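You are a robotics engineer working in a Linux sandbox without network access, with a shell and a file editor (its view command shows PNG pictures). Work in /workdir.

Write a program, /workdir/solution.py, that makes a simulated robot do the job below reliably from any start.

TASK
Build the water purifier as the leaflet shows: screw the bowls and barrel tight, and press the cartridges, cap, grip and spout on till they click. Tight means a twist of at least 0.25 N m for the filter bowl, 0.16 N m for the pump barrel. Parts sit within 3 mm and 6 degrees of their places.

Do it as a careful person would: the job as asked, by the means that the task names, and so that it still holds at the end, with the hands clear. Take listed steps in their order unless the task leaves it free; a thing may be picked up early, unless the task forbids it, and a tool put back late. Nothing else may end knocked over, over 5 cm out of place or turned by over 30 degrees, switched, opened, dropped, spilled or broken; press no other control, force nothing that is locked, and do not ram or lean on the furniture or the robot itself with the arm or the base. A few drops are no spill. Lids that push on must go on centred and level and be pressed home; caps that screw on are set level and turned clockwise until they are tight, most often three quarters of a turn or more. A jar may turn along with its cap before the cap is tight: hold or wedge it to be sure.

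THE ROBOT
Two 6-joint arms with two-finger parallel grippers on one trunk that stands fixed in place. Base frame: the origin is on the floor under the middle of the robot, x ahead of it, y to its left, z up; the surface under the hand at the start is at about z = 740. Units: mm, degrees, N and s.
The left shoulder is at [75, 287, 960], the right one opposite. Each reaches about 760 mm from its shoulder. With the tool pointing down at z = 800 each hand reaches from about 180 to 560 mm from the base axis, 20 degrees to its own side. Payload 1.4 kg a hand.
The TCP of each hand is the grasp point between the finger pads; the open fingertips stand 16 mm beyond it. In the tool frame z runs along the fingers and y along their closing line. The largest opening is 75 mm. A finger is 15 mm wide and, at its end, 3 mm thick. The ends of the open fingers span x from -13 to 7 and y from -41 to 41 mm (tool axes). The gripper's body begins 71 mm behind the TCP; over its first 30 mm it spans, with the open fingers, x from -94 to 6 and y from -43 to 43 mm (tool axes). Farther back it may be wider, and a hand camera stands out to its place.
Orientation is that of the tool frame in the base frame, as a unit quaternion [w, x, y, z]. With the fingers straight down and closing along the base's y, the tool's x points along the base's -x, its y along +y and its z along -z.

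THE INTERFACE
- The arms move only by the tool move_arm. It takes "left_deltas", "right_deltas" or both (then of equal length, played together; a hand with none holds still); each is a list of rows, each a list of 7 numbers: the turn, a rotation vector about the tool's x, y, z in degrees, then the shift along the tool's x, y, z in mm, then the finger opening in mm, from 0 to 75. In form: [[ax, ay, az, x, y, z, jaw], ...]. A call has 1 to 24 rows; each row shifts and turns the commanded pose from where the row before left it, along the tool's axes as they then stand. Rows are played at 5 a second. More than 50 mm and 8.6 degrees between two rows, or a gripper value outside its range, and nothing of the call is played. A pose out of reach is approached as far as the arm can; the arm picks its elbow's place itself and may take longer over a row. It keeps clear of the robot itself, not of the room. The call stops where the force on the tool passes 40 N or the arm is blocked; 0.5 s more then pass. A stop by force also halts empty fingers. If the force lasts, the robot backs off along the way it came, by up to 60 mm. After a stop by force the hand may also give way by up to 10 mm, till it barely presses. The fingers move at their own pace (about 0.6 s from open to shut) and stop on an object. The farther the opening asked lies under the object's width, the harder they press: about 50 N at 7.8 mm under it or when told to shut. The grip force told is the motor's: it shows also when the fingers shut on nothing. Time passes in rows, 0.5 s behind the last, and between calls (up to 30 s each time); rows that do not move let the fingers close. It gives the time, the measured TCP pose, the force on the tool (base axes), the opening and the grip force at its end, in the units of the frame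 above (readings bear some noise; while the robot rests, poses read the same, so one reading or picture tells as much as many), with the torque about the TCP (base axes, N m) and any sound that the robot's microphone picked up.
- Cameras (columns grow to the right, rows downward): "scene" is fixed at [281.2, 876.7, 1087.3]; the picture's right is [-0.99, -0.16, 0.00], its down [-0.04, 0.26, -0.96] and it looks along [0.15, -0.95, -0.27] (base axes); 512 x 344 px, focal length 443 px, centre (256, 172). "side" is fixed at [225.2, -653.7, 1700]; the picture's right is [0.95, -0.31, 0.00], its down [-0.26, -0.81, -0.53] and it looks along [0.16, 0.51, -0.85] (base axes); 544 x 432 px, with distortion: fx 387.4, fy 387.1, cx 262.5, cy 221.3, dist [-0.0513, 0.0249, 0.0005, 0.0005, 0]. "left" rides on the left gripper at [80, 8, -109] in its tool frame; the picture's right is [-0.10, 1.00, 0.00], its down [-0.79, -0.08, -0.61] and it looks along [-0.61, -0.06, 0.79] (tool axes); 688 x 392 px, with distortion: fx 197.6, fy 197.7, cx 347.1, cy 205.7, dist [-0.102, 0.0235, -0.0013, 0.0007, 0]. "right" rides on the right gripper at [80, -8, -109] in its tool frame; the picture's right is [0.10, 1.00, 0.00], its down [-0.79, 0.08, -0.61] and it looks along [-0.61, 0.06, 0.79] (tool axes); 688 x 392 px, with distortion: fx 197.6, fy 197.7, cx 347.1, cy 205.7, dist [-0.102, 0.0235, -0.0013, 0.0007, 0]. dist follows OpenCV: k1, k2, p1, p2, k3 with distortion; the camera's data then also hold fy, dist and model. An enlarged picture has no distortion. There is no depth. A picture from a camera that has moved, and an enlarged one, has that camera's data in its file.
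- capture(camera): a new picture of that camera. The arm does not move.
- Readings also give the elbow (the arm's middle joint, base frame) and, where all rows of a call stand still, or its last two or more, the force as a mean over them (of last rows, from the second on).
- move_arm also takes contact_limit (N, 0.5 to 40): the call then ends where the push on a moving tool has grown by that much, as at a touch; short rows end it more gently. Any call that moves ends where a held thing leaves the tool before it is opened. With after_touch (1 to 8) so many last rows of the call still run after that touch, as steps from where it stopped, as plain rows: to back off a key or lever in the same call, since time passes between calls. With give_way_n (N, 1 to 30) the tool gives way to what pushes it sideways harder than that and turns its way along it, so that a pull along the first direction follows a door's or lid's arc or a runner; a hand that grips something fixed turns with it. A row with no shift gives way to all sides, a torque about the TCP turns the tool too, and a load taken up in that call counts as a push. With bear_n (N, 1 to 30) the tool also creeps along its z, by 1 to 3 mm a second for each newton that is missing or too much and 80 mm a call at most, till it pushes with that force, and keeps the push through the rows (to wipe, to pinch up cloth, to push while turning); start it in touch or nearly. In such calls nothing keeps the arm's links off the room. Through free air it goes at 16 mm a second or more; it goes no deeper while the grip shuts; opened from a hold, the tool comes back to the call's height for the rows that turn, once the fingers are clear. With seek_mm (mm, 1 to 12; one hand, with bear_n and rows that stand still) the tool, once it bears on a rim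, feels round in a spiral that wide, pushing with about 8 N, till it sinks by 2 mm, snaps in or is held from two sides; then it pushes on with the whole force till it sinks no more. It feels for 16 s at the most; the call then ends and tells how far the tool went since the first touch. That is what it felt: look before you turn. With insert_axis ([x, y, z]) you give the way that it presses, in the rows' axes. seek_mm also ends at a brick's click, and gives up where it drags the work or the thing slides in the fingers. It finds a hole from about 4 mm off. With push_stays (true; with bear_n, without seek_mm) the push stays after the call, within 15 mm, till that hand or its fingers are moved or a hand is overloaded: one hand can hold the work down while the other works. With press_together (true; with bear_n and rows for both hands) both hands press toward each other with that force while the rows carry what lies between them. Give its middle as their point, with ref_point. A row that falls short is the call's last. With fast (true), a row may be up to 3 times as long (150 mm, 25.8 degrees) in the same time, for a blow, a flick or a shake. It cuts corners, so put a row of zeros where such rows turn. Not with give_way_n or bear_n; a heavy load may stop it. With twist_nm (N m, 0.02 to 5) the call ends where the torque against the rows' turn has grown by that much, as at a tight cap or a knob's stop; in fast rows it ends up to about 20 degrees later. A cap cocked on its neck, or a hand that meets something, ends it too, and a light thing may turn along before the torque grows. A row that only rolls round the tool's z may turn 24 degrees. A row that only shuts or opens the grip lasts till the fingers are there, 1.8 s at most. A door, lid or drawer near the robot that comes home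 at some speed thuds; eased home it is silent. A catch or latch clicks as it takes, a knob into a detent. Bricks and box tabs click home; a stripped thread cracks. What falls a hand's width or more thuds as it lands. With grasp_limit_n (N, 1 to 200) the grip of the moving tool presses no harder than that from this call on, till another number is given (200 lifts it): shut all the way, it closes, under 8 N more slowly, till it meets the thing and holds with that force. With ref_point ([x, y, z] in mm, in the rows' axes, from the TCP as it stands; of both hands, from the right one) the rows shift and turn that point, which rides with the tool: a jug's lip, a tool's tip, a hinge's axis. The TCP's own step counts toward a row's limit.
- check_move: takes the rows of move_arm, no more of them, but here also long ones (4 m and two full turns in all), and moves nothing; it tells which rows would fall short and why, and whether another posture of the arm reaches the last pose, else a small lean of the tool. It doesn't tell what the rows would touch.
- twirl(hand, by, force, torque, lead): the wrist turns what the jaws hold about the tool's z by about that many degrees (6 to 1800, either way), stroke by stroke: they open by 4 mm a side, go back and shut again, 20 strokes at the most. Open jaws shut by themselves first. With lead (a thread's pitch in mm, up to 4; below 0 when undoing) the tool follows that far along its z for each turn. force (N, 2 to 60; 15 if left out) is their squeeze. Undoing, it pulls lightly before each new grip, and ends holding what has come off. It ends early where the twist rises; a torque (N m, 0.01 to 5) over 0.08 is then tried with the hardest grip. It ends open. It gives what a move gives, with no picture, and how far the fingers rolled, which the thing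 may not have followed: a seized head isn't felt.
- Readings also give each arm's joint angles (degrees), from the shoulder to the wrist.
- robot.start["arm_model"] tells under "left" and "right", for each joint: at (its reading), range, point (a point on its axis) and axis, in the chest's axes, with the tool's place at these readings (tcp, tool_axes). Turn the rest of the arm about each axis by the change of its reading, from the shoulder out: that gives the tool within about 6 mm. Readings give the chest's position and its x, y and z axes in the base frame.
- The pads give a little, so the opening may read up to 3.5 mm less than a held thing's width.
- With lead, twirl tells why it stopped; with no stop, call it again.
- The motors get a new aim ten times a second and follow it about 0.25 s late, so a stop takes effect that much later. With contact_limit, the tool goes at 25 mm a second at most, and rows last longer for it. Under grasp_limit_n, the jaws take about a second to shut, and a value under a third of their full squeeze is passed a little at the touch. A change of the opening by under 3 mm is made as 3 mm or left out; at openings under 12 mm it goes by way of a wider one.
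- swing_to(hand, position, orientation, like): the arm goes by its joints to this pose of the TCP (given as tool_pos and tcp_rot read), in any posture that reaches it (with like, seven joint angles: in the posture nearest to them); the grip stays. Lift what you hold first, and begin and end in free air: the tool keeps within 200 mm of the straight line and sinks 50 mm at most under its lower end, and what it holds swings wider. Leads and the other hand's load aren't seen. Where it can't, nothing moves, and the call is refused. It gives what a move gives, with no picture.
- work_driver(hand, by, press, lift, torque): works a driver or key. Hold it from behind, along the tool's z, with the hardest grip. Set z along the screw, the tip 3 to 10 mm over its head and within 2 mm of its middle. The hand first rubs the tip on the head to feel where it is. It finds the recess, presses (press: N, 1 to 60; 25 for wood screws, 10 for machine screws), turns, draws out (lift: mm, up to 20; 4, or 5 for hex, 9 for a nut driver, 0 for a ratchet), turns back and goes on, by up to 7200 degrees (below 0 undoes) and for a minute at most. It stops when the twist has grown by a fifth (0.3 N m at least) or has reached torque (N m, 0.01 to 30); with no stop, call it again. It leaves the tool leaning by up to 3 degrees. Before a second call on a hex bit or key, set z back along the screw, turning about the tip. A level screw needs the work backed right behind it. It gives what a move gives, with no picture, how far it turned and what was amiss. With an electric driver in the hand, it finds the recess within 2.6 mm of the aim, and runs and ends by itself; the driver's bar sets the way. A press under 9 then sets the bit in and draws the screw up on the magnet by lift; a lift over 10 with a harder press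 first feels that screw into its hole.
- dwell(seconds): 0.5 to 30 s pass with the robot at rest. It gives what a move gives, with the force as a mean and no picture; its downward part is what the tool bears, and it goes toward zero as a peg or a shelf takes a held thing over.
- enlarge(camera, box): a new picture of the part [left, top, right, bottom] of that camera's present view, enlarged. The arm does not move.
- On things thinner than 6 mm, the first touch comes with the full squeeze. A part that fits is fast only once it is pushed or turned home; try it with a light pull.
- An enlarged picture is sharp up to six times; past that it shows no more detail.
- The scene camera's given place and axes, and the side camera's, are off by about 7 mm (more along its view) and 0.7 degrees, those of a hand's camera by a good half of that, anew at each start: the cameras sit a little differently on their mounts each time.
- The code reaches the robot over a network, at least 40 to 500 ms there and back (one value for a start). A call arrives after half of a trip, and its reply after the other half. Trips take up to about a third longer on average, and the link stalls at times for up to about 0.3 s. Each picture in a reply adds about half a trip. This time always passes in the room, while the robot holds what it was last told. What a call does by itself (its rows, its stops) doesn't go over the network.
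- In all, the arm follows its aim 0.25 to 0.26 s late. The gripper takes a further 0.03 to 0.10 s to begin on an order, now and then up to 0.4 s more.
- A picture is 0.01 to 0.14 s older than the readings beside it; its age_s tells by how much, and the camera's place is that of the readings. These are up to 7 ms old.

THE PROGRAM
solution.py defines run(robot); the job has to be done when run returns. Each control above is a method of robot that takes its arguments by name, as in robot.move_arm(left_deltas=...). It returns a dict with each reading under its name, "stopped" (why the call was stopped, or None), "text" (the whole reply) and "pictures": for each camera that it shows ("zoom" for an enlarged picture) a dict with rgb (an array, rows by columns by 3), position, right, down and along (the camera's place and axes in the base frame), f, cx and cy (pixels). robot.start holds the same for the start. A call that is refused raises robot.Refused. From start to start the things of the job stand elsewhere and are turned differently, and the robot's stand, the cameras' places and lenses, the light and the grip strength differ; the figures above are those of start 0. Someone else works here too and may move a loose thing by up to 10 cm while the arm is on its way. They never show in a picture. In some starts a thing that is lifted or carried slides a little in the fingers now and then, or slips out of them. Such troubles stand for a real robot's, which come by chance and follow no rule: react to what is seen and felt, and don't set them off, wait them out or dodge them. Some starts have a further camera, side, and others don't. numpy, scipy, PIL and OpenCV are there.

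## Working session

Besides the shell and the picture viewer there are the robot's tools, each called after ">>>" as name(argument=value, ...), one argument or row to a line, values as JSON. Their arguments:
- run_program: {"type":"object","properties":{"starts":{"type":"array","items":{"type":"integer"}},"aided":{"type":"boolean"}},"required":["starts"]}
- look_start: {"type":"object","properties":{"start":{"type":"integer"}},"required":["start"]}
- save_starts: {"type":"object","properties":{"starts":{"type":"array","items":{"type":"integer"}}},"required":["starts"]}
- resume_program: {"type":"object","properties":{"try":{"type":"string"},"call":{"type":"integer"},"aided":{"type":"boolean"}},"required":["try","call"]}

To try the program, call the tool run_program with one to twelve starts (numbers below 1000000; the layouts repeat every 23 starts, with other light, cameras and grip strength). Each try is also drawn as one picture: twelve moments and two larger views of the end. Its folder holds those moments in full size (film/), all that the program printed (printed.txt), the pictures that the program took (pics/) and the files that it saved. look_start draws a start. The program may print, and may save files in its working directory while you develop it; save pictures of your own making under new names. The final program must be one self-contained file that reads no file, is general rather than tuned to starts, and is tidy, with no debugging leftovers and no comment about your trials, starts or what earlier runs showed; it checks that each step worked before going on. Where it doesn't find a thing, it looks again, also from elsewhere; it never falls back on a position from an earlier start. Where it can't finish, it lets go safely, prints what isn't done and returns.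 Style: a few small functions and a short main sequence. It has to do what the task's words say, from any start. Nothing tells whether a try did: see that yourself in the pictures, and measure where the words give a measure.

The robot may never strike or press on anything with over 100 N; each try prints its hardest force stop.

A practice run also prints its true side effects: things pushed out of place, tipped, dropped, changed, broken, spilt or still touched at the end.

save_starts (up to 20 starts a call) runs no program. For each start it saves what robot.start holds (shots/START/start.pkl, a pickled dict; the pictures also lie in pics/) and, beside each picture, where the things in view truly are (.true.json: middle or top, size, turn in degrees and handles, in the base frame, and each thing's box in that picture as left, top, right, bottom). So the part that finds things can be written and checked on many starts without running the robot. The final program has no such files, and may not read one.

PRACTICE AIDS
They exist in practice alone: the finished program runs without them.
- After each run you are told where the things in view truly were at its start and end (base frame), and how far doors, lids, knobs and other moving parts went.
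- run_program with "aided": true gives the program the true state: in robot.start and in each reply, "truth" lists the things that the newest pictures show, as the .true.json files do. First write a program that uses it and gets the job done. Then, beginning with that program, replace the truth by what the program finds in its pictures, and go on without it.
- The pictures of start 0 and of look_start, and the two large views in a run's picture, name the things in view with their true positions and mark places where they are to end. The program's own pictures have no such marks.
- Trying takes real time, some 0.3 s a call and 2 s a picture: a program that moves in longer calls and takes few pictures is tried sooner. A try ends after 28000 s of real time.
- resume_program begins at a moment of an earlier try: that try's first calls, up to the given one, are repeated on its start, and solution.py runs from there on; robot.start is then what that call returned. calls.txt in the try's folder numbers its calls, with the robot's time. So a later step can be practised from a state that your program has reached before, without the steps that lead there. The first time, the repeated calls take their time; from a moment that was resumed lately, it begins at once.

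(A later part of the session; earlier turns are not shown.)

```bash
cd /workdir; cat > /tmp/a.py <<'EOF'
import pickle, numpy as np
from scipy.spatial.transform import Rotation as Rot
np.set_printoptions(precision=3,suppress=True,linewidth=150)
for i in (0,3,7):
  s=pickle.load(open(f'shots/{i}/start.pkl','rb'))
  for h in ('left','right'):
    m=s['arm_model'][h]
    P=np.array(m['point']);A=np.array(m['axis']);t=np.array(m['tcp']);T=np.array(m['tool_axes']).T
    ref=[0,0,0,0,0,90,0]
    for j in range(7):
        if j==2: continue
        R=Rot.from_rotvec(A[j]/np.linalg.norm(A[j])*np.radians(ref[j]-m['at'][j])).as_matrix()
        for k in range(j+1,7):
            P[k]=P[j]+R@(P[k]-P[j]);A[k]=R@A[k]
        t=P[j]+R@(t-P[j]);T=R@T
    print(i,h);print(np.c_[P,A][[0,1,3,4,5,6]]);print(t,T.ravel())
EOF
python3 /tmp/a.py | head -32
```

```text
0 left
[[ 60.    300.    -40.9     0.      0.     -1.   ]
 [ 80.025 299.936   0.      0.      1.      0.   ]
 [ 80.016 300.    264.043   0.      1.     -0.   ]
 [ 20.088 299.973 509.023   0.      1.     -0.   ]
 [-19.395 299.993 583.036  -1.      0.      0.   ]
 [ 20.115 299.998 618.327  -0.     -0.     -1.   ]]
[ 64.133 299.97  749.26 ] [ 1.  0.  0.  0.  1.  0. -0. -0.  1.]
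0 right
[[  60.    -300.     -40.9      0.       0.       1.   ]
 [  79.98  -300.028    0.      -0.       1.       0.   ]
 [  79.978 -299.946  263.959   -0.       1.       0.   ]
 [  20.    -299.952  508.993   -0.       1.      -0.   ]
 [ -19.508 -300.033  582.987    1.       0.      -0.   ]
 [  20.02  -300.046  618.305    0.       0.       1.   ]]
[  64.036 -300.057  749.244] [ 1. -0.  0.  0.  1.  0. -0. -0.  1.]
3 left
[[ 60.    300.    -40.9     0.      0.     -1.   ]
 [ 79.953 299.993   0.      0.      1.      0.   ]
 [ 79.996 300.022 264.032   0.      1.      0.   ]
 [ 20.063 299.976 509.087   0.      1.      0.   ]
 [-19.421 300.04  583.05   -1.      0.      0.   ]
 [ 20.174 300.001 618.294   0.     -0.     -1.   ]]
[ 64.102 300.082 749.342] [ 1.  0. -0. -0.  1.  0.  0.  0.  1.]
3 right
[[  60.    -300.     -40.9      0.       0.       1.   ]
 [  80.024 -299.995    0.      -0.       1.       0.   ]
 [  79.964 -299.971  264.008   -0.       1.      -0.   ]
 [  19.948 -299.982  508.994   -0.       1.       0.   ]
 [ -19.63  -299.95   583.003    1.       0.       0.   ]
 [  19.884 -299.955  618.305    0.      -0.       1.   ]]
[  63.889 -299.965  749.374] [ 1. -0.  0.  0.  1. -0.  0. -0.  1.]
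```

```bash
mkdir -p /workdir/dev; cd /workdir/dev; cat > kin.py <<'EOF'
import numpy as np
from scipy.spatial.transform import Rotation as Rot
np.set_printoptions(precision=2,suppress=True,linewidth=170)
def rx(a): a=np.radians(a);c,s=np.cos(a),np.sin(a); return np.array([[1,0,0],[0,c,-s],[0,s,c]])
def ry(a): a=np.radians(a);c,s=np.cos(a),np.sin(a); return np.array([[c,0,s],[0,1,0],[-s,0,c]])
def rz(a): a=np.radians(a);c,s=np.cos(a),np.sin(a); return np.array([[c,-s,0],[s,c,0],[0,0,1]])
SIDE={'left':1,'right':-1}
LO=np.array([-148,-88,2,-88,2,-118.]);HI=np.array([173,118,175,88,178,118.])
def pose(R,p):
    T=np.eye(4);T[:3,:3]=R;T[:3,3]=p;return T
def fk(h,q):
    s=-SIDE[h]
    R=rz(s*q[0]);p=np.array([60,-300*s,960.])+R@[20,0,0]
    R=R@ry(q[1]);p=p+R@[0,0,264]
    R=R@ry(q[2]);p=p+R@[-60,0,245]
    R=R@ry(q[3]);p=p+R@[0,0,74]
    R=R@rx(s*(q[4]-90))@rz(s*q[5])
    return pose(R,p+R@[44,0,166.3])
L2=np.hypot(60,245);OFF=np.degrees(np.arctan2(60,245))
def ik(h,T):
    s=-SIDE[h];R=T[:3,:3]
    W=T[:3,3]-R@[44,0,166.3]-[60,-300*s,960]
    a=np.degrees(np.arctan2(W[1],W[0]))
    M=rz(-a)@R
    t=np.degrees(np.arctan2(M[0,2],M[2,2]));b=np.degrees(np.arcsin(np.clip(-M[1,2],-1,1)));c=np.degrees(np.arctan2(M[1,0],M[1,1]))
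    if t<-40:t+=360
    r=np.hypot(W[0],W[1])-20-74*np.sin(np.radians(t));z=W[2]-74*np.cos(np.radians(t))
    d=np.hypot(r,z);ce=(d*d-264**2-L2**2)/(2*264*L2)
    if ce>1 or ce<-1: return None
    e=np.degrees(np.arccos(ce))
    q2=np.degrees(np.arctan2(r,z)-np.arctan2(L2*np.sin(np.radians(e)),264+L2*ce))
    q3=e+OFF
    return np.array([s*a,q2,q3,t-q2-q3,90+s*b,s*c])
def margin(h,T):
    q=ik(h,T)
    if q is None: return -99
    return min(np.min(q-LO),np.min(HI-q),q[2]-OFF)
def quat(R):
    q=Rot.from_matrix(R).as_quat(); return [float(q[3]),float(q[0]),float(q[1]),float(q[2])]
def read_pose(r,h):
    w,x,y,z=r[h+'_tcp_rot'];return pose(Rot.from_quat([x,y,z,w]).as_matrix(),r[h+'_tool_pos'])
def read_q(r,h): return np.array(r[h+'_joint angles'])[[0,1,3,4,5,6]]
DOWN=np.array([[-1,0,0],[0,1,0],[0,0,-1.]])
EOF
cat > /tmp/a.py <<'EOF'
import sys;sys.path.insert(0,'/workdir/dev')
from kin import *
import pickle
for i in (0,3):
  s=pickle.load(open(f'/workdir/shots/{i}/start.pkl','rb'))
  for h in SIDE:
    print(fk(h,read_q(s,h))[:3,3],s[h+'_tool_pos'],ik(h,read_pose(s,h)),read_q(s,h))
# max radial reach vs z, tilt (outward), roll
for roll in (0,60,90,115):
  print('roll',roll)
  for z in (756,780,800,830,865,900,930,990):
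    row=[]
    for tilt in (0,10,20,30,45,60,75,90):
        R=ry(-tilt)@DOWN@rz(roll)
        ok=[r for r in range(100,800,5) if margin('right',pose(R,[60+r,-300,z]))>1]
        row.append(f'{min(ok)}-{max(ok)}' if ok else '   -   ')
    print(z,row)
EOF
python3 /tmp/a.py
```

```text
[ 251.49  103.91 1014.97] [252.1, 103.7, 1015.2] [39.58  7.7  88.32 83.52 89.63 39.24] [39.6  7.6 88.5 83.5 89.6 39.3]
[ 248.75 -477.46 1011.08] [248.6, -477.7, 1011.0] [-37.23   4.06  93.26  81.83  90.36 -36.77] [-37.2   4.1  93.2  81.9  90.3 -36.8]
[ 226.38  499.91 1029.44] [226.4, 500.2, 1029.2] [-43.04   4.48  88.77  86.3   90.99 -42.81] [-43.    4.5  88.7  86.4  91.  -42.7]
[ 288.3  -420.1   974.03] [288.3, -420.5, 973.9] [-23.27   6.18  99.65  74.8   91.14 -23.03] [-23.2   6.1  99.7  74.8  91.1 -23.1]
roll 0
756 ['100-490', '100-530', '145-575', '190-615', '250-675', '325-720', '465-745', '585-750']
780 ['100-485', '100-530', '130-570', '180-615', '250-670', '295-720', '445-750', '580-755']
800 ['100-485', '100-525', '100-570', '160-610', '240-670', '300-720', '425-750', '570-760']
830 ['100-480', '100-520', '100-565', '100-605', '215-670', '295-720', '385-755', '550-765']
865 ['100-465', '100-510', '100-555', '100-600', '130-660', '270-715', '330-755', '520-770']
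900 ['100-450', '100-500', '100-540', '100-585', '115-655', '185-710', '320-755', '475-775']
930 ['100-430', '100-485', '100-530', '100-575', '100-645', '170-705', '290-750', '400-775']
990 ['100-360', '100-440', '100-500', '100-545', '100-620', '125-685', '200-735', '315-770']
roll 60
756 ['100-510', '115-550', '160-595', '205-635', '260-685', '100-725', '100-745', '590-740']
780 ['100-505', '100-550', '150-590', '195-630', '260-685', '100-730', '100-750', '585-750']
800 ['100-505', '100-545', '125-590', '180-630', '255-685', '300-730', '100-755', '575-755']
830 ['100-500', '100-540', '100-585', '100-625', '240-685', '305-730', '100-755', '560-760']
865 ['100-485', '100-530', '100-575', '100-620', '100-680', '100-730', '100-760', '535-770']
900 ['100-470', '100-520', '100-565', '100-610', '100-670', '120-725', '100-760', '500-770']
930 ['100-450', '100-505', '100-550', '100-595', '105-665', '130-720', '150-755', '455-775']
990 ['100-385', '100-465', '100-520', '100-570', '115-640', '140-700', '155-745', '330-770']
roll 90
756 ['100-530', '140-575', '180-615', '225-650', '270-700', '100-735', '100-745', '100-730']
780 ['100-530', '120-570', '170-610', '220-650', '275-700', '100-735', '100-750', '100-740']
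800 ['100-525', '100-570', '150-610', '210-650', '275-700', '100-740', '100-755', '100-745']
830 ['100-520', '100-560', '100-605', '170-645', '265-700', '100-740', '100-760', '100-755']
865 ['100-510', '100-555', '100-595', '100-640', '100-695', '100-740', '100-765', '100-765']
900 ['100-490', '100-540', '100-585', '100-630', '100-690', '100-735', '100-765', '100-770']
930 ['100-470', '100-530', '100-575', '100-620', '115-685', '130-730', '100-765', '100-770']
990 ['120-405', '100-490', '100-545', '105-595', '125-660', '145-720', '160-755', '340-770']
roll 115
756 ['115-550', '160-590', '205-630', '240-670', '275-715', '100-740', '105-745', '105-720']
780 ['100-545', '145-590', '195-630', '240-670', '285-715', '100-745', '105-750', '105-735']
800 ['100-545', '120-585', '180-630', '230-665', '290-715', '100-745', '105-755', '105-740']
830 ['100-540', '100-580', '100-625', '205-665', '285-715', '100-750', '105-760', '105-750']
865 ['100-525', '100-575', '100-615', '100-660', '100-710', '100-750', '105-765', '105-760']
900 ['100-510', '100-560', '100-605', '100-650', '100-705', '100-750', '105-770', '105-765']
930 ['100-490', '100-550', '100-595', '100-640', '125-700', '130-745', '105-770', '105-770']
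990 ['140-425', '115-510', '110-565', '120-615', '140-680', '155-730', '165-765', '150-775']
```

```bash
cd /workdir/dev; cat > util.py <<'EOF'
from kin import *
import cv2, pickle
def cam_R(p): return np.array([p['right'],p['down'],p['along']],float).T
def project(p,X):
    X=np.atleast_2d(np.asarray(X,float));C=(X-np.asarray(p['position']))@cam_R(p)
    x=C[:,0]/C[:,2];y=C[:,1]/C[:,2]
    if 'dist' in p:
        k1,k2,p1,p2,k3=p['dist'];r=x*x+y*y;g=1+k1*r+k2*r*r+k3*r**3
        x,y=x*g+2*p1*x*y+p2*(r+2*x*x),y*g+p1*(r+2*y*y)+2*p2*x*y
    return np.c_[p['cx']+p['f']*x,p['cy']+p.get('fy',p['f'])*y]
def zoom_at(robot,cam,pic,X,size):
    u=project(pic,X)[0];d=np.linalg.norm(np.asarray(X)-pic['position'])
    H,W=pic['rgb'].shape[:2];w=max(size/d*pic['f'],W/6)/2;h=w*H/W
    box=[max(0,u[0]-w),max(0,u[1]-h),min(W,u[0]+w),min(H,u[1]+h)]
    return robot.enlarge(camera=cam,box=[int(b) for b in box])['pictures']['zoom']
def swing(robot,h,T):
    q=ik(h,T)
    return robot.swing_to(hand=h,position=[float(v) for v in T[:3,3]],orientation=quat(T[:3,:3]))
EOF
cd ..; cat > solution.py <<'EOF'
import sys; sys.path.insert(0,'/workdir/dev')
from util import *
def run(robot):
    T=pose(ry(-75)@DOWN,[600,60,930]); print(ik('left',T))
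    swing(robot,'left',T)
    p=robot.capture(camera='left')['pictures']['left']
    zoom_at(robot,'left',p,[871,-2,873],620)
    for X in ([890,60,930],[890,-70,930],[860,60,860],[860,-70,860],[830,60,790],[830,-70,790]):
        zoom_at(robot,'left',p,X,230)
    T=pose(ry(-25)@DOWN,[470,60,870]); print(ik('left',T))
    swing(robot,'left',T)
    p=robot.capture(camera='left')['pictures']['left']
    zoom_at(robot,'left',p,[500,-30,770],400)
    for X in ([500,80,770],[500,-10,770],[500,-90,770],[500,-170,770],[383,-9,756],[415,178,755],[560,210,790]):
        zoom_at(robot,'left',p,X,120)
EOF
```

```text
(no output)
```

>>> run_program(
  starts=[0],
)

```text
start 0: the program ran to its end; ended at 5 s after 19 calls; force stops 0; side effects: none; picture: runs/005_start0/film.png
truly, at the start (base frame, mm): bowl seal middle [450.0, -288.0, 752.0], turned -90.0 degrees; bowl seal middle [450.0, -372.0, 752.0], turned -90.0 degrees; pump piston middle [560.0, 210.0, 806.0], turned -90.0 degrees; sediment cartridge middle [383.0, -9.0, 756.0], turned -63.0 degrees; carbon cartridge middle [615.0, 27.0, 756.0], turned -49.0 degrees; filter bowl middle [381.0, -492.0, 767.0], turned 25.0 degrees; filter bowl middle [543.0, -371.0, 767.0], turned 85.0 degrees; pump barrel middle [302.0, 174.0, 756.0], turned -18.0 degrees; barrel cap middle [380.0, 353.0, 747.0], turned 163.0 degrees; pump grip middle [415.0, 178.0, 755.0], turned -10.0 degrees; purifier spout middle [672.0, -201.0, 747.0], turned -150.0 degrees
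truly, at the end (base frame, mm): bowl seal middle [450.0, -288.0, 752.0], turned -90.0 degrees; bowl seal middle [450.0, -372.0, 752.0], turned -90.0 degrees; pump piston middle [560.0, 210.0, 806.0], turned -90.0 degrees; sediment cartridge middle [383.0, -9.0, 756.0], turned -63.0 degrees; carbon cartridge middle [615.0, 27.0, 756.0], turned -49.0 degrees; filter bowl middle [381.0, -492.0, 767.0], turned 25.0 degrees; filter bowl middle [543.0, -371.0, 767.0], turned 85.0 degrees; pump barrel middle [302.0, 174.0, 756.0], turned -18.0 degrees; barrel cap middle [380.0, 353.0, 747.0], turned 163.0 degrees; pump grip middle [415.0, 178.0, 755.0], turned -10.0 degrees; purifier spout middle [672.0, -201.0, 747.0], turned -150.0 degrees; leaflet middle [871.0, -2.0, 873.0], turned -90.0 degrees
[ 31.56  36.05 100.26 -28.85 120.37   9.03]
[ 32.3   36.72  81.61  40.16 103.05  29.81]
```

```bash
cd /workdir; cat > dev/mont.py <<'EOF'
import sys,cv2,numpy as np
def mont(files,out,cols=2,scale=1.0):
    ims=[cv2.imread(f) if isinstance(f,str) else f for f in files]
    h=max(i.shape[0] for i in ims);w=max(i.shape[1] for i in ims)
    rows=(len(ims)+cols-1)//cols
    M=np.zeros((rows*h,cols*w,3),np.uint8)
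    for k,i in enumerate(ims):
        M[k//cols*h:k//cols*h+i.shape[0],k%cols*w:k%cols*w+i.shape[1]]=i
    if scale!=1: M=cv2.resize(M,None,fx=scale,fy=scale,interpolation=cv2.INTER_AREA)
    cv2.imwrite(out,M)
if __name__=='__main__':
    mont(sys.argv[4:],sys.argv[1],int(sys.argv[2]),float(sys.argv[3]))
EOF
ls runs/005_start0/pics/*.png | xargs -n1 basename | tr '\n' ' '; cd runs/005_start0/pics; python3 - <<'EOF'
import sys,glob,cv2;sys.path.insert(0,'/workdir/dev')
from mont import mont
f=sorted(glob.glob('*zoom.png'))
mont([cv2.rotate(cv2.imread(x),cv2.ROTATE_180) for x in f[1:7]],'/workdir/tmp/m1.png',2)
mont([cv2.rotate(cv2.imread(x),cv2.ROTATE_180) for x in f[7:]],'/workdir/tmp/m2.png',2)
EOF
```

```text
000_left.png 000_right.png 000_scene.png 000_side.png 002_left.png 003_zoom.png 004_zoom.png 005_zoom.png 006_zoom.png 007_zoom.png 008_zoom.png 009_zoom.png 011_left.png 012_zoom.png 013_zoom.png 014_zoom.png 015_zoom.png 016_zoom.png 017_zoom.png 018_zoom.png 020_zoom.png 
```

View /workdir/tmp/m1.png

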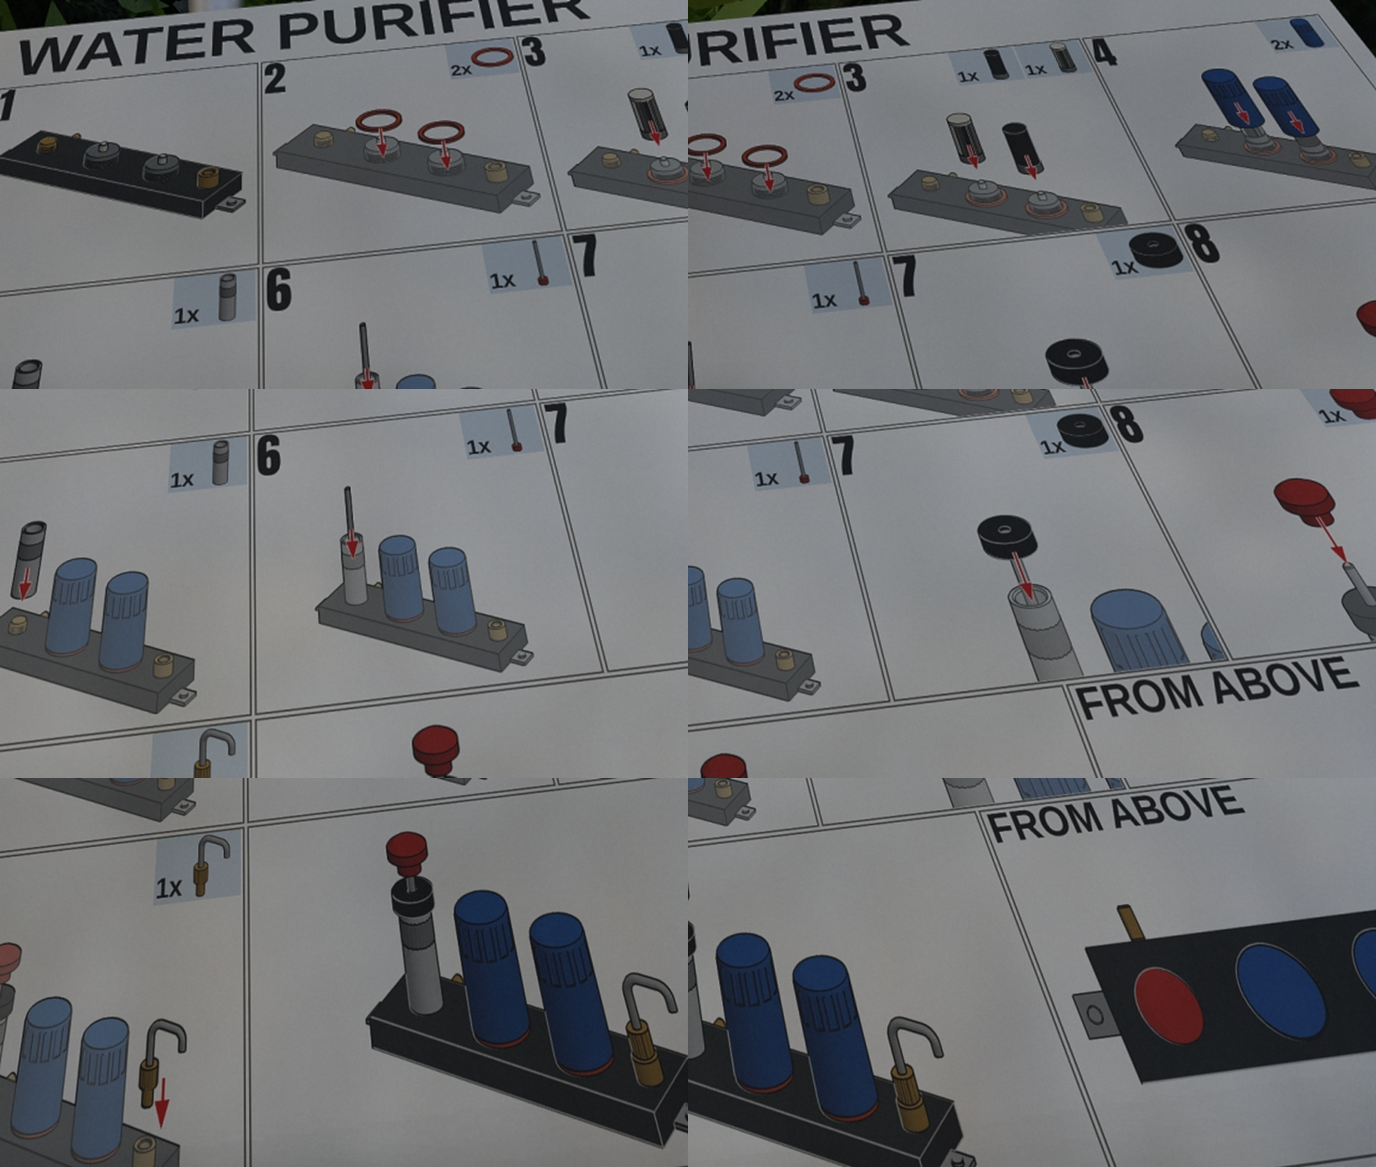

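View /workdir/tmp/m2.png

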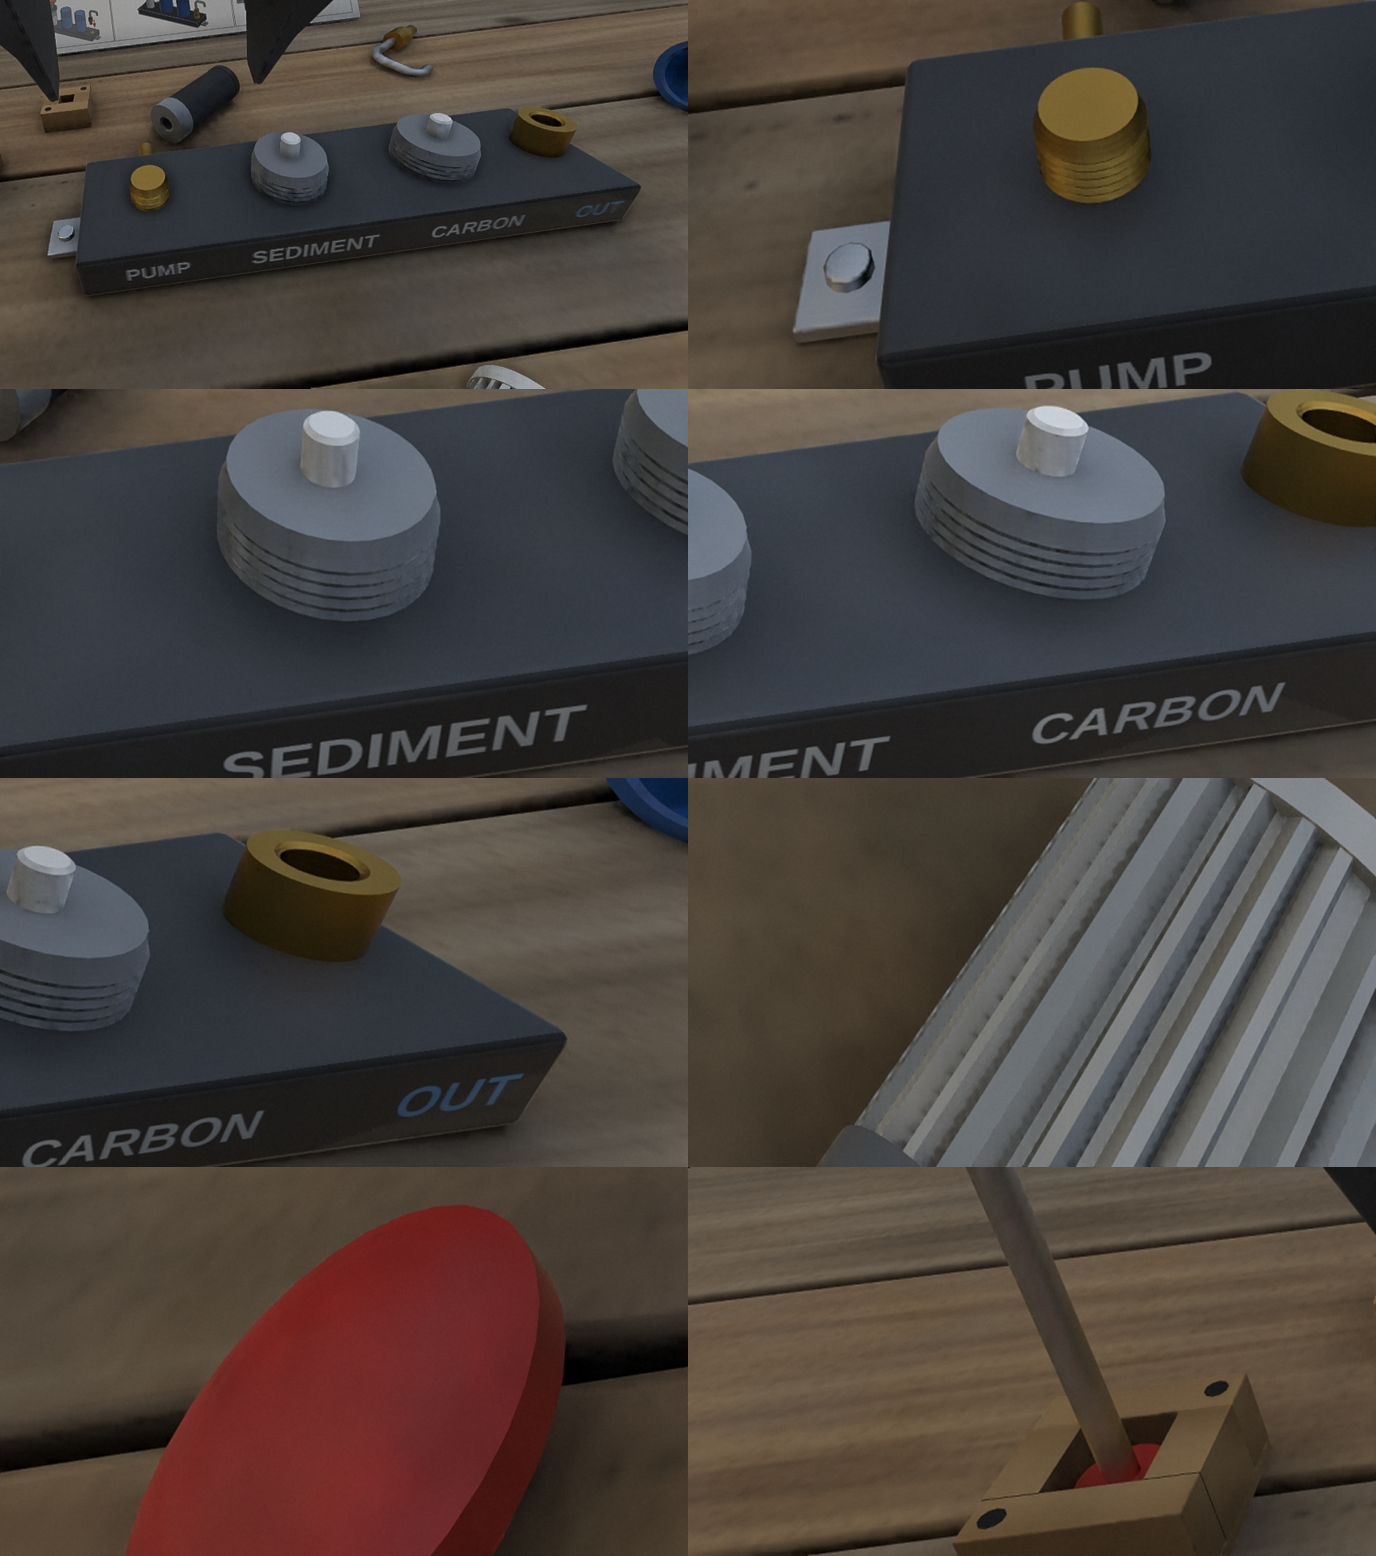

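```bash
cd /workdir
cat > solution.py <<'EOF'
import sys,time; sys.path.insert(0,'/workdir/dev')
from util import *
def run(robot):
    t0=time.time();print('wall',t0)
    pis=[t for t in robot.start['truth'] if t['name']=='pump piston'][0]['centre']
    B=np.array([pis[0]-60,pis[1]-260,770.])
    rng=np.random.default_rng(1);log=[]
    for h in SIDE:
        o='left' if h=='right' else 'right'
        swing(robot,o,pose(DOWN,[230,480*SIDE[o],980]))
        n=0
        while n<16:
            p=B+[rng.uniform(-170,30),rng.uniform(-200,200),rng.uniform(110,220)]
            az=np.degrees(np.arctan2(p[1]-300*SIDE[h],p[0]-60))
            R=rz(az+rng.uniform(-50,50))@ry(-rng.uniform(0,60))@DOWN@rz(rng.uniform(-70,70) if n%2 else 0)
            T=pose(R,p)
            if margin(h,T)<4 or np.hypot(*(p[:2]-pis[:2]))<120: continue
            c=p+R@[80,8*SIDE[h],-109]
            if c[2]<880 or c[0]<200: continue
            ok=True
            for dy in(-150,150):
                d=R.T@(B+[0,dy,0]-c);a=np.degrees(np.arctan2(-d[0],d[2]))
                if not(-5<a<36 and abs(d[1])<1.2*np.hypot(d[0],d[2])): ok=False
            if not ok: continue
            try: r=swing(robot,h,T)
            except robot.Refused as e: print(e);n+=1;continue
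            r=robot.dwell(seconds=0.5)
            c=read_pose(r,h)
            pic=robot.capture(camera=h)['pictures'][h]
            u=project(pic,B+np.array([[x,y,z] for x in(-60,60) for y in(-185,185) for z in (-30,30)]))
            box=[int(max(0,u[:,0].min())),int(max(0,u[:,1].min())),int(min(688,u[:,0].max())),int(min(392,u[:,1].max()))]
            z=robot.enlarge(camera=h,box=box)['pictures']['zoom']
            log.append(dict(h=h,cmd=T,r={k:v for k,v in r.items() if k!='pictures'},pic=pic,zoom=z,box=box));n+=1
    pickle.dump((B,log),open('log.pkl','wb'))
    print('wall',time.time(),time.time()-t0)
EOF
```

```text
(no output)
```

>>> run_program(
  starts=[0,1,5,10],
  aided=true,
)

```text
start 0: the program ran to its end; ended at 88 s after 130 calls; force stops 0; side effects: none; picture: runs/006_start0/film.png
truly, at the start (base frame, mm): bowl seal middle [450.0, -288.0, 752.0], turned -90.0 degrees; bowl seal middle [450.0, -372.0, 752.0], turned -90.0 degrees; pump piston middle [560.0, 210.0, 806.0], turned -90.0 degrees; sediment cartridge middle [383.0, -9.0, 756.0], turned -63.0 degrees; carbon cartridge middle [615.0, 27.0, 756.0], turned -49.0 degrees; filter bowl middle [381.0, -492.0, 767.0], turned 25.0 degrees; filter bowl middle [543.0, -371.0, 767.0], turned 85.0 degrees; pump barrel middle [302.0, 174.0, 756.0], turned -18.0 degrees; barrel cap middle [380.0, 353.0, 747.0], turned 163.0 degrees; pump grip middle [415.0, 178.0, 755.0], turned -10.0 degrees; purifier spout middle [672.0, -201.0, 747.0], turned -150.0 degrees
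truly, at the end (base frame, mm): bowl seal middle [450.0, -288.0, 752.0], turned -90.0 degrees; bowl seal middle [450.0, -372.0, 752.0], turned -90.0 degrees; pump piston middle [560.0, 210.0, 806.0], turned -90.0 degrees; sediment cartridge middle [383.0, -9.0, 756.0], turned -63.0 degrees; carbon cartridge middle [615.0, 27.0, 756.0], turned -49.0 degrees; filter bowl middle [381.0, -492.0, 767.0], turned 25.0 degrees; filter bowl middle [543.0, -371.0, 767.0], turned 85.0 degrees; pump barrel middle [302.0, 174.0, 756.0], turned -18.0 degrees; barrel cap middle [380.0, 353.0, 747.0], turned 163.0 degrees; pump grip middle [415.0, 178.0, 755.0], turned -10.0 degrees; purifier spout middle [672.0, -201.0, 747.0], turned -150.0 degrees
wall 1798909357.872448
wall 1798909454.4684126 96.59596538543701

start 1: the program ran to its end; ended at 89 s after 130 calls; force stops 0; side effects: none; picture: runs/006_start1/film.png
truly, at the start (base frame, mm): bowl seal middle [450.0, -188.0, 752.0], turned -90.0 degrees; bowl seal middle [450.0, -272.0, 752.0], turned -90.0 degrees; pump piston middle [560.0, 310.0, 806.0], turned -90.0 degrees; sediment cartridge middle [422.0, -71.0, 756.0], turned 31.0 degrees; carbon cartridge middle [568.0, -220.0, 756.0], turned -117.0 degrees; filter bowl middle [622.0, 120.0, 767.0], turned -17.0 degrees; filter bowl middle [630.0, 9.0, 767.0], turned 8.0 degrees; pump barrel middle [521.0, 251.0, 756.0], turned -17.0 degrees; barrel cap middle [369.0, 370.0, 747.0], turned -33.0 degrees; pump grip middle [512.0, 403.0, 755.0], turned 12.0 degrees; purifier spout middle [426.0, 53.0, 747.0], turned 78.0 degrees
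truly, at the end (base frame, mm): bowl seal middle [450.0, -188.0, 752.0], turned -90.0 degrees; bowl seal middle [450.0, -272.0, 752.0], turned -90.0 degrees; pump piston middle [560.0, 310.0, 806.0], turned -90.0 degrees; sediment cartridge middle [422.0, -71.0, 756.0], turned 31.0 degrees; carbon cartridge middle [568.0, -220.0, 756.0], turned -117.0 degrees; filter bowl middle [622.0, 120.0, 767.0], turned -17.0 degrees; filter bowl middle [630.0, 9.0, 767.0], turned 8.0 degrees; pump barrel middle [521.0, 251.0, 756.0], turned -17.0 degrees; barrel cap middle [369.0, 370.0, 747.0], turned -33.0 degrees; pump grip middle [512.0, 403.0, 755.0], turned 12.0 degrees; purifier spout middle [426.0, 53.0, 747.0], turned 78.0 degrees; leaflet middle [860.0, 65.0, 873.0], turned -85.0 degrees
wall 1798909357.9462342
wall 1798909453.0280657 95.08183217048645

start 5: the program ran to its end; ended at 155 s after 130 calls; force stops 0; side effects: none; picture: runs/006_start5/film.png
truly, at the start (base frame, mm): bowl seal middle [450.0, -338.0, 752.0], turned -90.0 degrees; bowl seal middle [450.0, -422.0, 752.0], turned -90.0 degrees; pump piston middle [560.0, 160.0, 806.0], turned -90.0 degrees; sediment cartridge middle [617.0, -194.0, 756.0], turned 6.0 degrees; carbon cartridge middle [322.0, -473.0, 756.0], turned -34.0 degrees; filter bowl middle [651.0, -330.0, 767.0], turned -155.0 degrees; filter bowl middle [520.0, -407.0, 767.0], turned -119.0 degrees; pump barrel middle [627.0, -66.0, 756.0], turned 81.0 degrees; barrel cap middle [424.0, -63.0, 747.0], turned 99.0 degrees; pump grip middle [455.0, 377.0, 755.0], turned 132.0 degrees; purifier spout middle [673.0, 195.0, 747.0], turned 173.0 degrees
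truly, at the end (base frame, mm): bowl seal middle [450.0, -338.0, 752.0], turned -90.0 degrees; bowl seal middle [450.0, -422.0, 752.0], turned -90.0 degrees; pump piston middle [560.0, 160.0, 806.0], turned -90.0 degrees; sediment cartridge middle [617.0, -194.0, 756.0], turned 6.0 degrees; carbon cartridge middle [322.0, -473.0, 756.0], turned -34.0 degrees; filter bowl middle [651.0, -330.0, 767.0], turned -155.0 degrees; filter bowl middle [520.0, -407.0, 767.0], turned -119.0 degrees; pump barrel middle [627.0, -66.0, 756.0], turned 81.0 degrees; barrel cap middle [424.0, -63.0, 747.0], turned 99.0 degrees; pump grip middle [455.0, 377.0, 755.0], turned 132.0 degrees; purifier spout middle [673.0, 195.0, 747.0], turned 173.0 degrees; leaflet middle [868.0, -40.0, 873.0], turned -89.0 degrees
wall 1798909359.2427962
wall 1798909488.8913043 129.64850878715515

start 10: the program ran to its end; ended at 104 s after 130 calls; force stops 0; side effects: none; picture: runs/006_start10/film.png
truly, at the start (base frame, mm): bowl seal middle [450.0, -388.0, 752.0], turned -90.0 degrees; bowl seal middle [450.0, -472.0, 752.0], turned -90.0 degrees; pump piston middle [560.0, 110.0, 806.0], turned -90.0 degrees; sediment cartridge middle [443.0, -284.0, 757.0], turned -151.0 degrees; carbon cartridge middle [695.0, -203.0, 756.0], turned -69.0 degrees; filter bowl middle [697.0, -58.0, 767.0], turned 90.0 degrees; filter bowl middle [287.0, -362.0, 767.0], turned 11.0 degrees; pump barrel middle [598.0, -16.0, 756.0], turned 12.0 degrees; barrel cap middle [396.0, 55.0, 747.0], turned 13.0 degrees; pump grip middle [526.0, 284.0, 755.0], turned 149.0 degrees; purifier spout middle [258.0, 62.0, 747.0], turned -139.0 degrees
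truly, at the end (base frame, mm): bowl seal middle [450.0, -388.0, 752.0], turned -90.0 degrees; bowl seal middle [450.0, -472.0, 752.0], turned -90.0 degrees; pump piston middle [560.0, 110.0, 806.0], turned -90.0 degrees; sediment cartridge middle [443.0, -284.0, 757.0], turned -151.0 degrees; carbon cartridge middle [695.0, -203.0, 756.0], turned -69.0 degrees; filter bowl middle [697.0, -58.0, 767.0], turned 90.0 degrees; filter bowl middle [287.0, -362.0, 767.0], turned 11.0 degrees; pump barrel middle [598.0, -16.0, 756.0], turned 12.0 degrees; barrel cap middle [396.0, 55.0, 747.0], turned 13.0 degrees; pump grip middle [526.0, 284.0, 755.0], turned 149.0 degrees; purifier spout middle [258.0, 62.0, 747.0], turned -139.0 degrees
wall 1798909357.4937062
wall 1798909462.0700326 104.576327085495
```

```bash
cd /workdir; python3 - <<'EOF'
import sys,pickle,cv2;sys.path.insert(0,'/workdir/dev')
from mont import mont
ims=[]
for s,idx in ((0,(0,17)),(1,(3,20)),(5,(6,25)),(10,(9,28))):
    B,log=pickle.load(open(f'runs/006_start{s}/log.pkl','rb'))
    for i in idx:
        e=log[i];ims.append(e['zoom']['rgb'][...,::-1]);print(s,i,e['box'],e['zoom']['f'],e['zoom']['cx'],e['zoom']['cy'],e['zoom']['rgb'].shape,e['pic']['f'],e['pic']['cx'],e['pic']['cy'],e['pic']['dist'])
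mont(ims,'tmp/m1.png',2)
EOF
```

```text
0 0 [83, 81, 415, 209] 368.3 555.2 319.0 (389, 688, 3) 197.6 347.1 205.7 [-0.102   0.0235 -0.0013  0.0007  0.    ]
0 17 [245, 0, 404, 205] 336.9 387.8 389.7 (389, 688, 3) 197.6 347.1 205.7 [-0.102   0.0235 -0.0013  0.0007  0.    ]
1 3 [163, 59, 388, 224] 417.7 516.4 345.8 (389, 688, 3) 197.6 347.1 205.7 [-0.102   0.0235 -0.0013  0.0007  0.    ]
1 20 [87, 0, 444, 158] 339.3 503.5 431.8 (389, 688, 3) 197.6 347.1 205.7 [-0.102   0.0235 -0.0013  0.0007  0.    ]
5 6 [169, 99, 372, 198] 610.8 608.6 387.4 (389, 688, 3) 197.6 347.1 205.7 [-0.102   0.0235 -0.0013  0.0007  0.    ]
5 25 [216, 53, 550, 209] 366.4 267.4 348.3 (389, 688, 3) 197.6 347.1 205.7 [-0.102   0.0235 -0.0013  0.0007  0.    ]
10 9 [293, 0, 569, 215] 322.3 190.7 370.9 (389, 688, 3) 197.6 347.1 205.7 [-0.102   0.0235 -0.0013  0.0007  0.    ]
10 28 [267, 0, 609, 130] 356.0 160.4 469.6 (389, 688, 3) 197.6 347.1 205.7 [-0.102   0.0235 -0.0013  0.0007  0.    ]
```

View /workdir/tmp/m1.png

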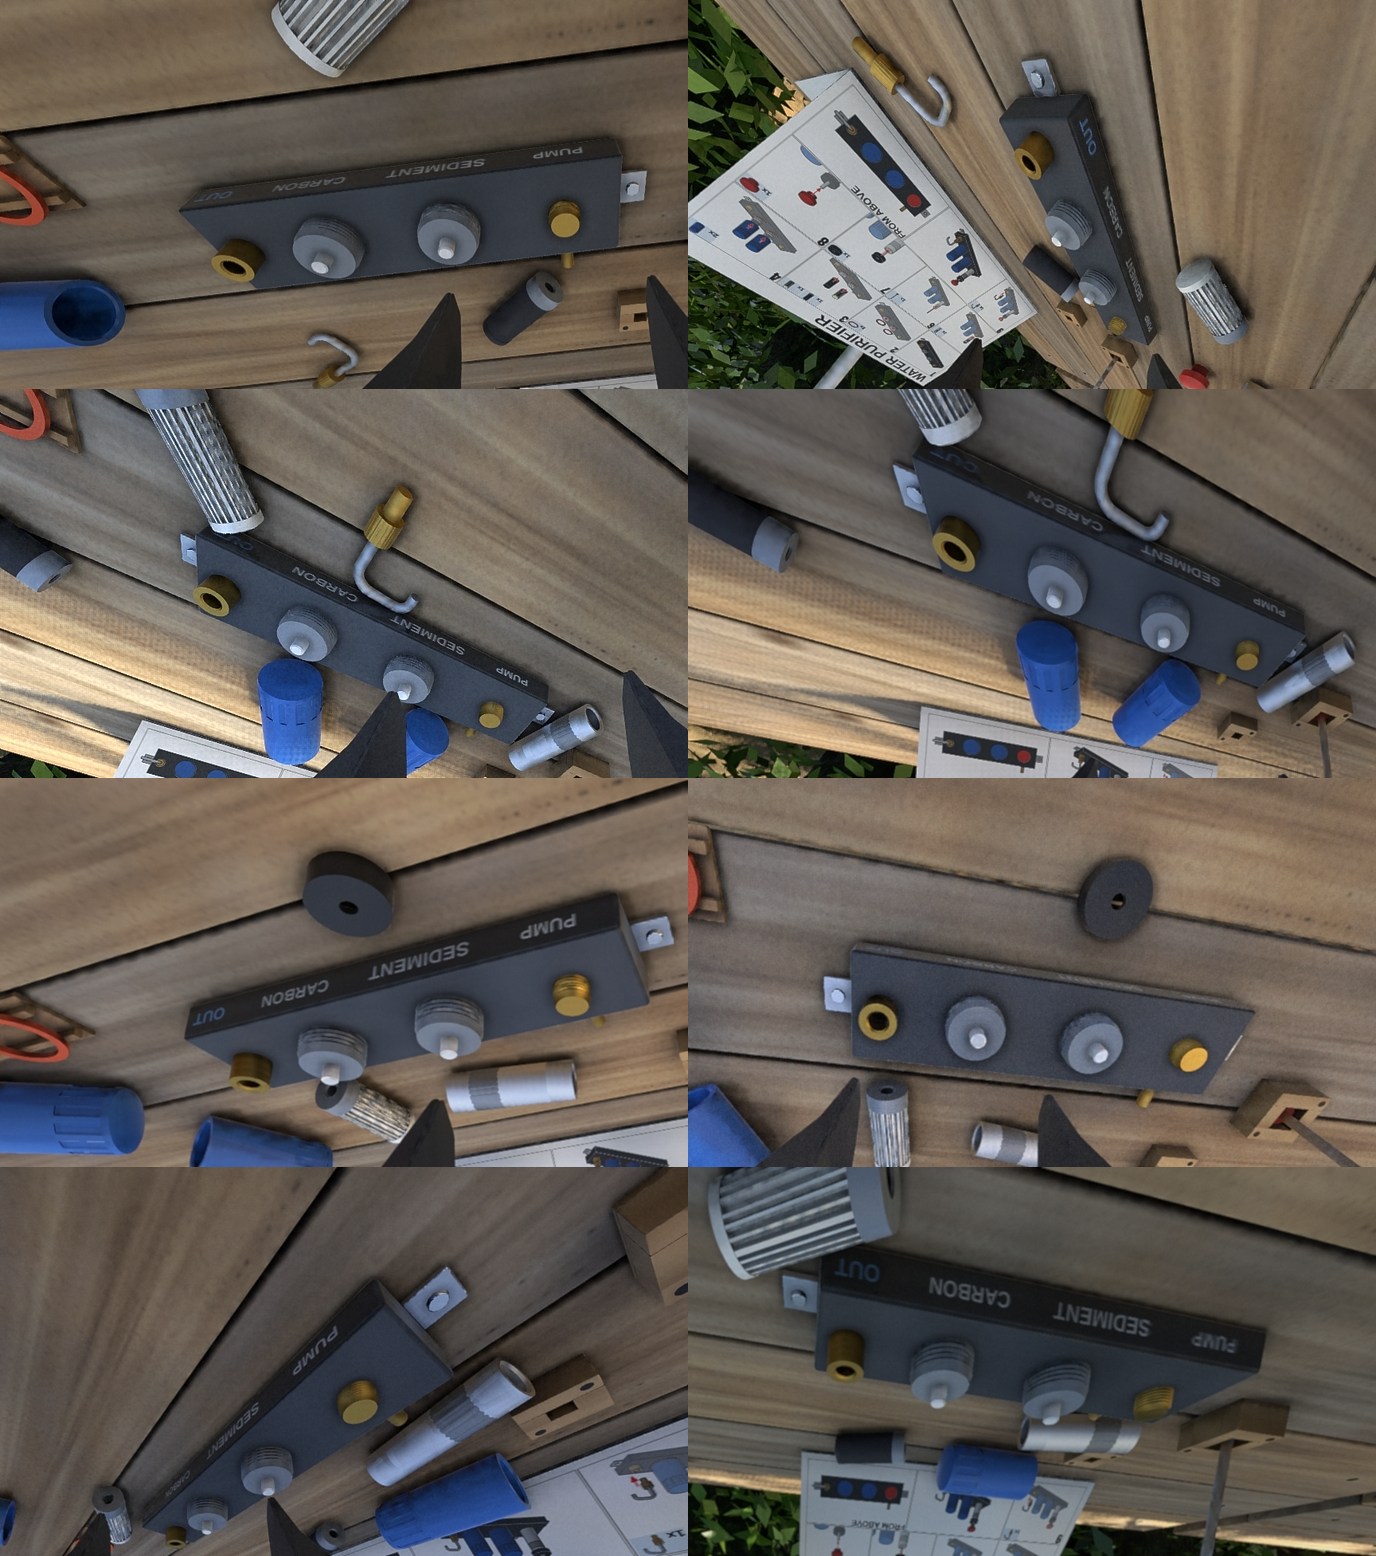

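```bash
cd /workdir; cat >> dev/util.py <<'EOF'
def rectify(p,z,x0,x1,y0,y1,s):
    xs=np.arange(x1,x0,-1/s);ys=np.arange(y1,y0,-1/s)
    X,Y=np.meshgrid(xs,ys,indexing='ij')
    u=project(p,np.c_[X.ravel(),Y.ravel(),np.full(X.size,z)]).astype(np.float32).reshape(*X.shape,2)
    return cv2.remap(p['rgb'],u[...,0],u[...,1],cv2.INTER_LINEAR)
def backproject(p,u,z):
    d=cam_R(p)@[(u[0]-p['cx'])/p['f'],(u[1]-p['cy'])/p['f'],1];o=np.asarray(p['position'])
    return o+d*(z-o[2])/d[2]
def loadpic(f):
    import json
    p=json.load(open(f[:-4]+'.json'));p['rgb']=cv2.imread(f)[...,::-1].copy();return p
EOF
cat > solution.py <<'EOF'
import sys,time; sys.path.insert(0,'/workdir/dev')
from util import *
def run(robot):
    for h in SIDE: swing(robot,h,pose(DOWN,[200,520*SIDE[h],1000]))
    P=robot.start['pictures']
    pis=[t for t in robot.start['truth'] if t['name']=='pump piston'][0]['centre']
    B=np.array([pis[0]-60,pis[1]-260,770.])
    out={}
    for cam in ('side','scene'):
        for k,dy in enumerate((120,0,-120)):
            out[cam,'base',k]=zoom_at(robot,cam,P[cam],B+[0,dy,0],100)
        out[cam,'all',0]=zoom_at(robot,cam,P[cam],B,450)
        for k,t in enumerate(robot.start['truth']):
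            try: out[cam,t['name'],k]=zoom_at(robot,cam,P[cam],t['centre'],100)
            except Exception as e: pass
    pickle.dump((out,robot.start['truth']),open('log.pkl','wb'))
EOF
```

```text
(no output)
```

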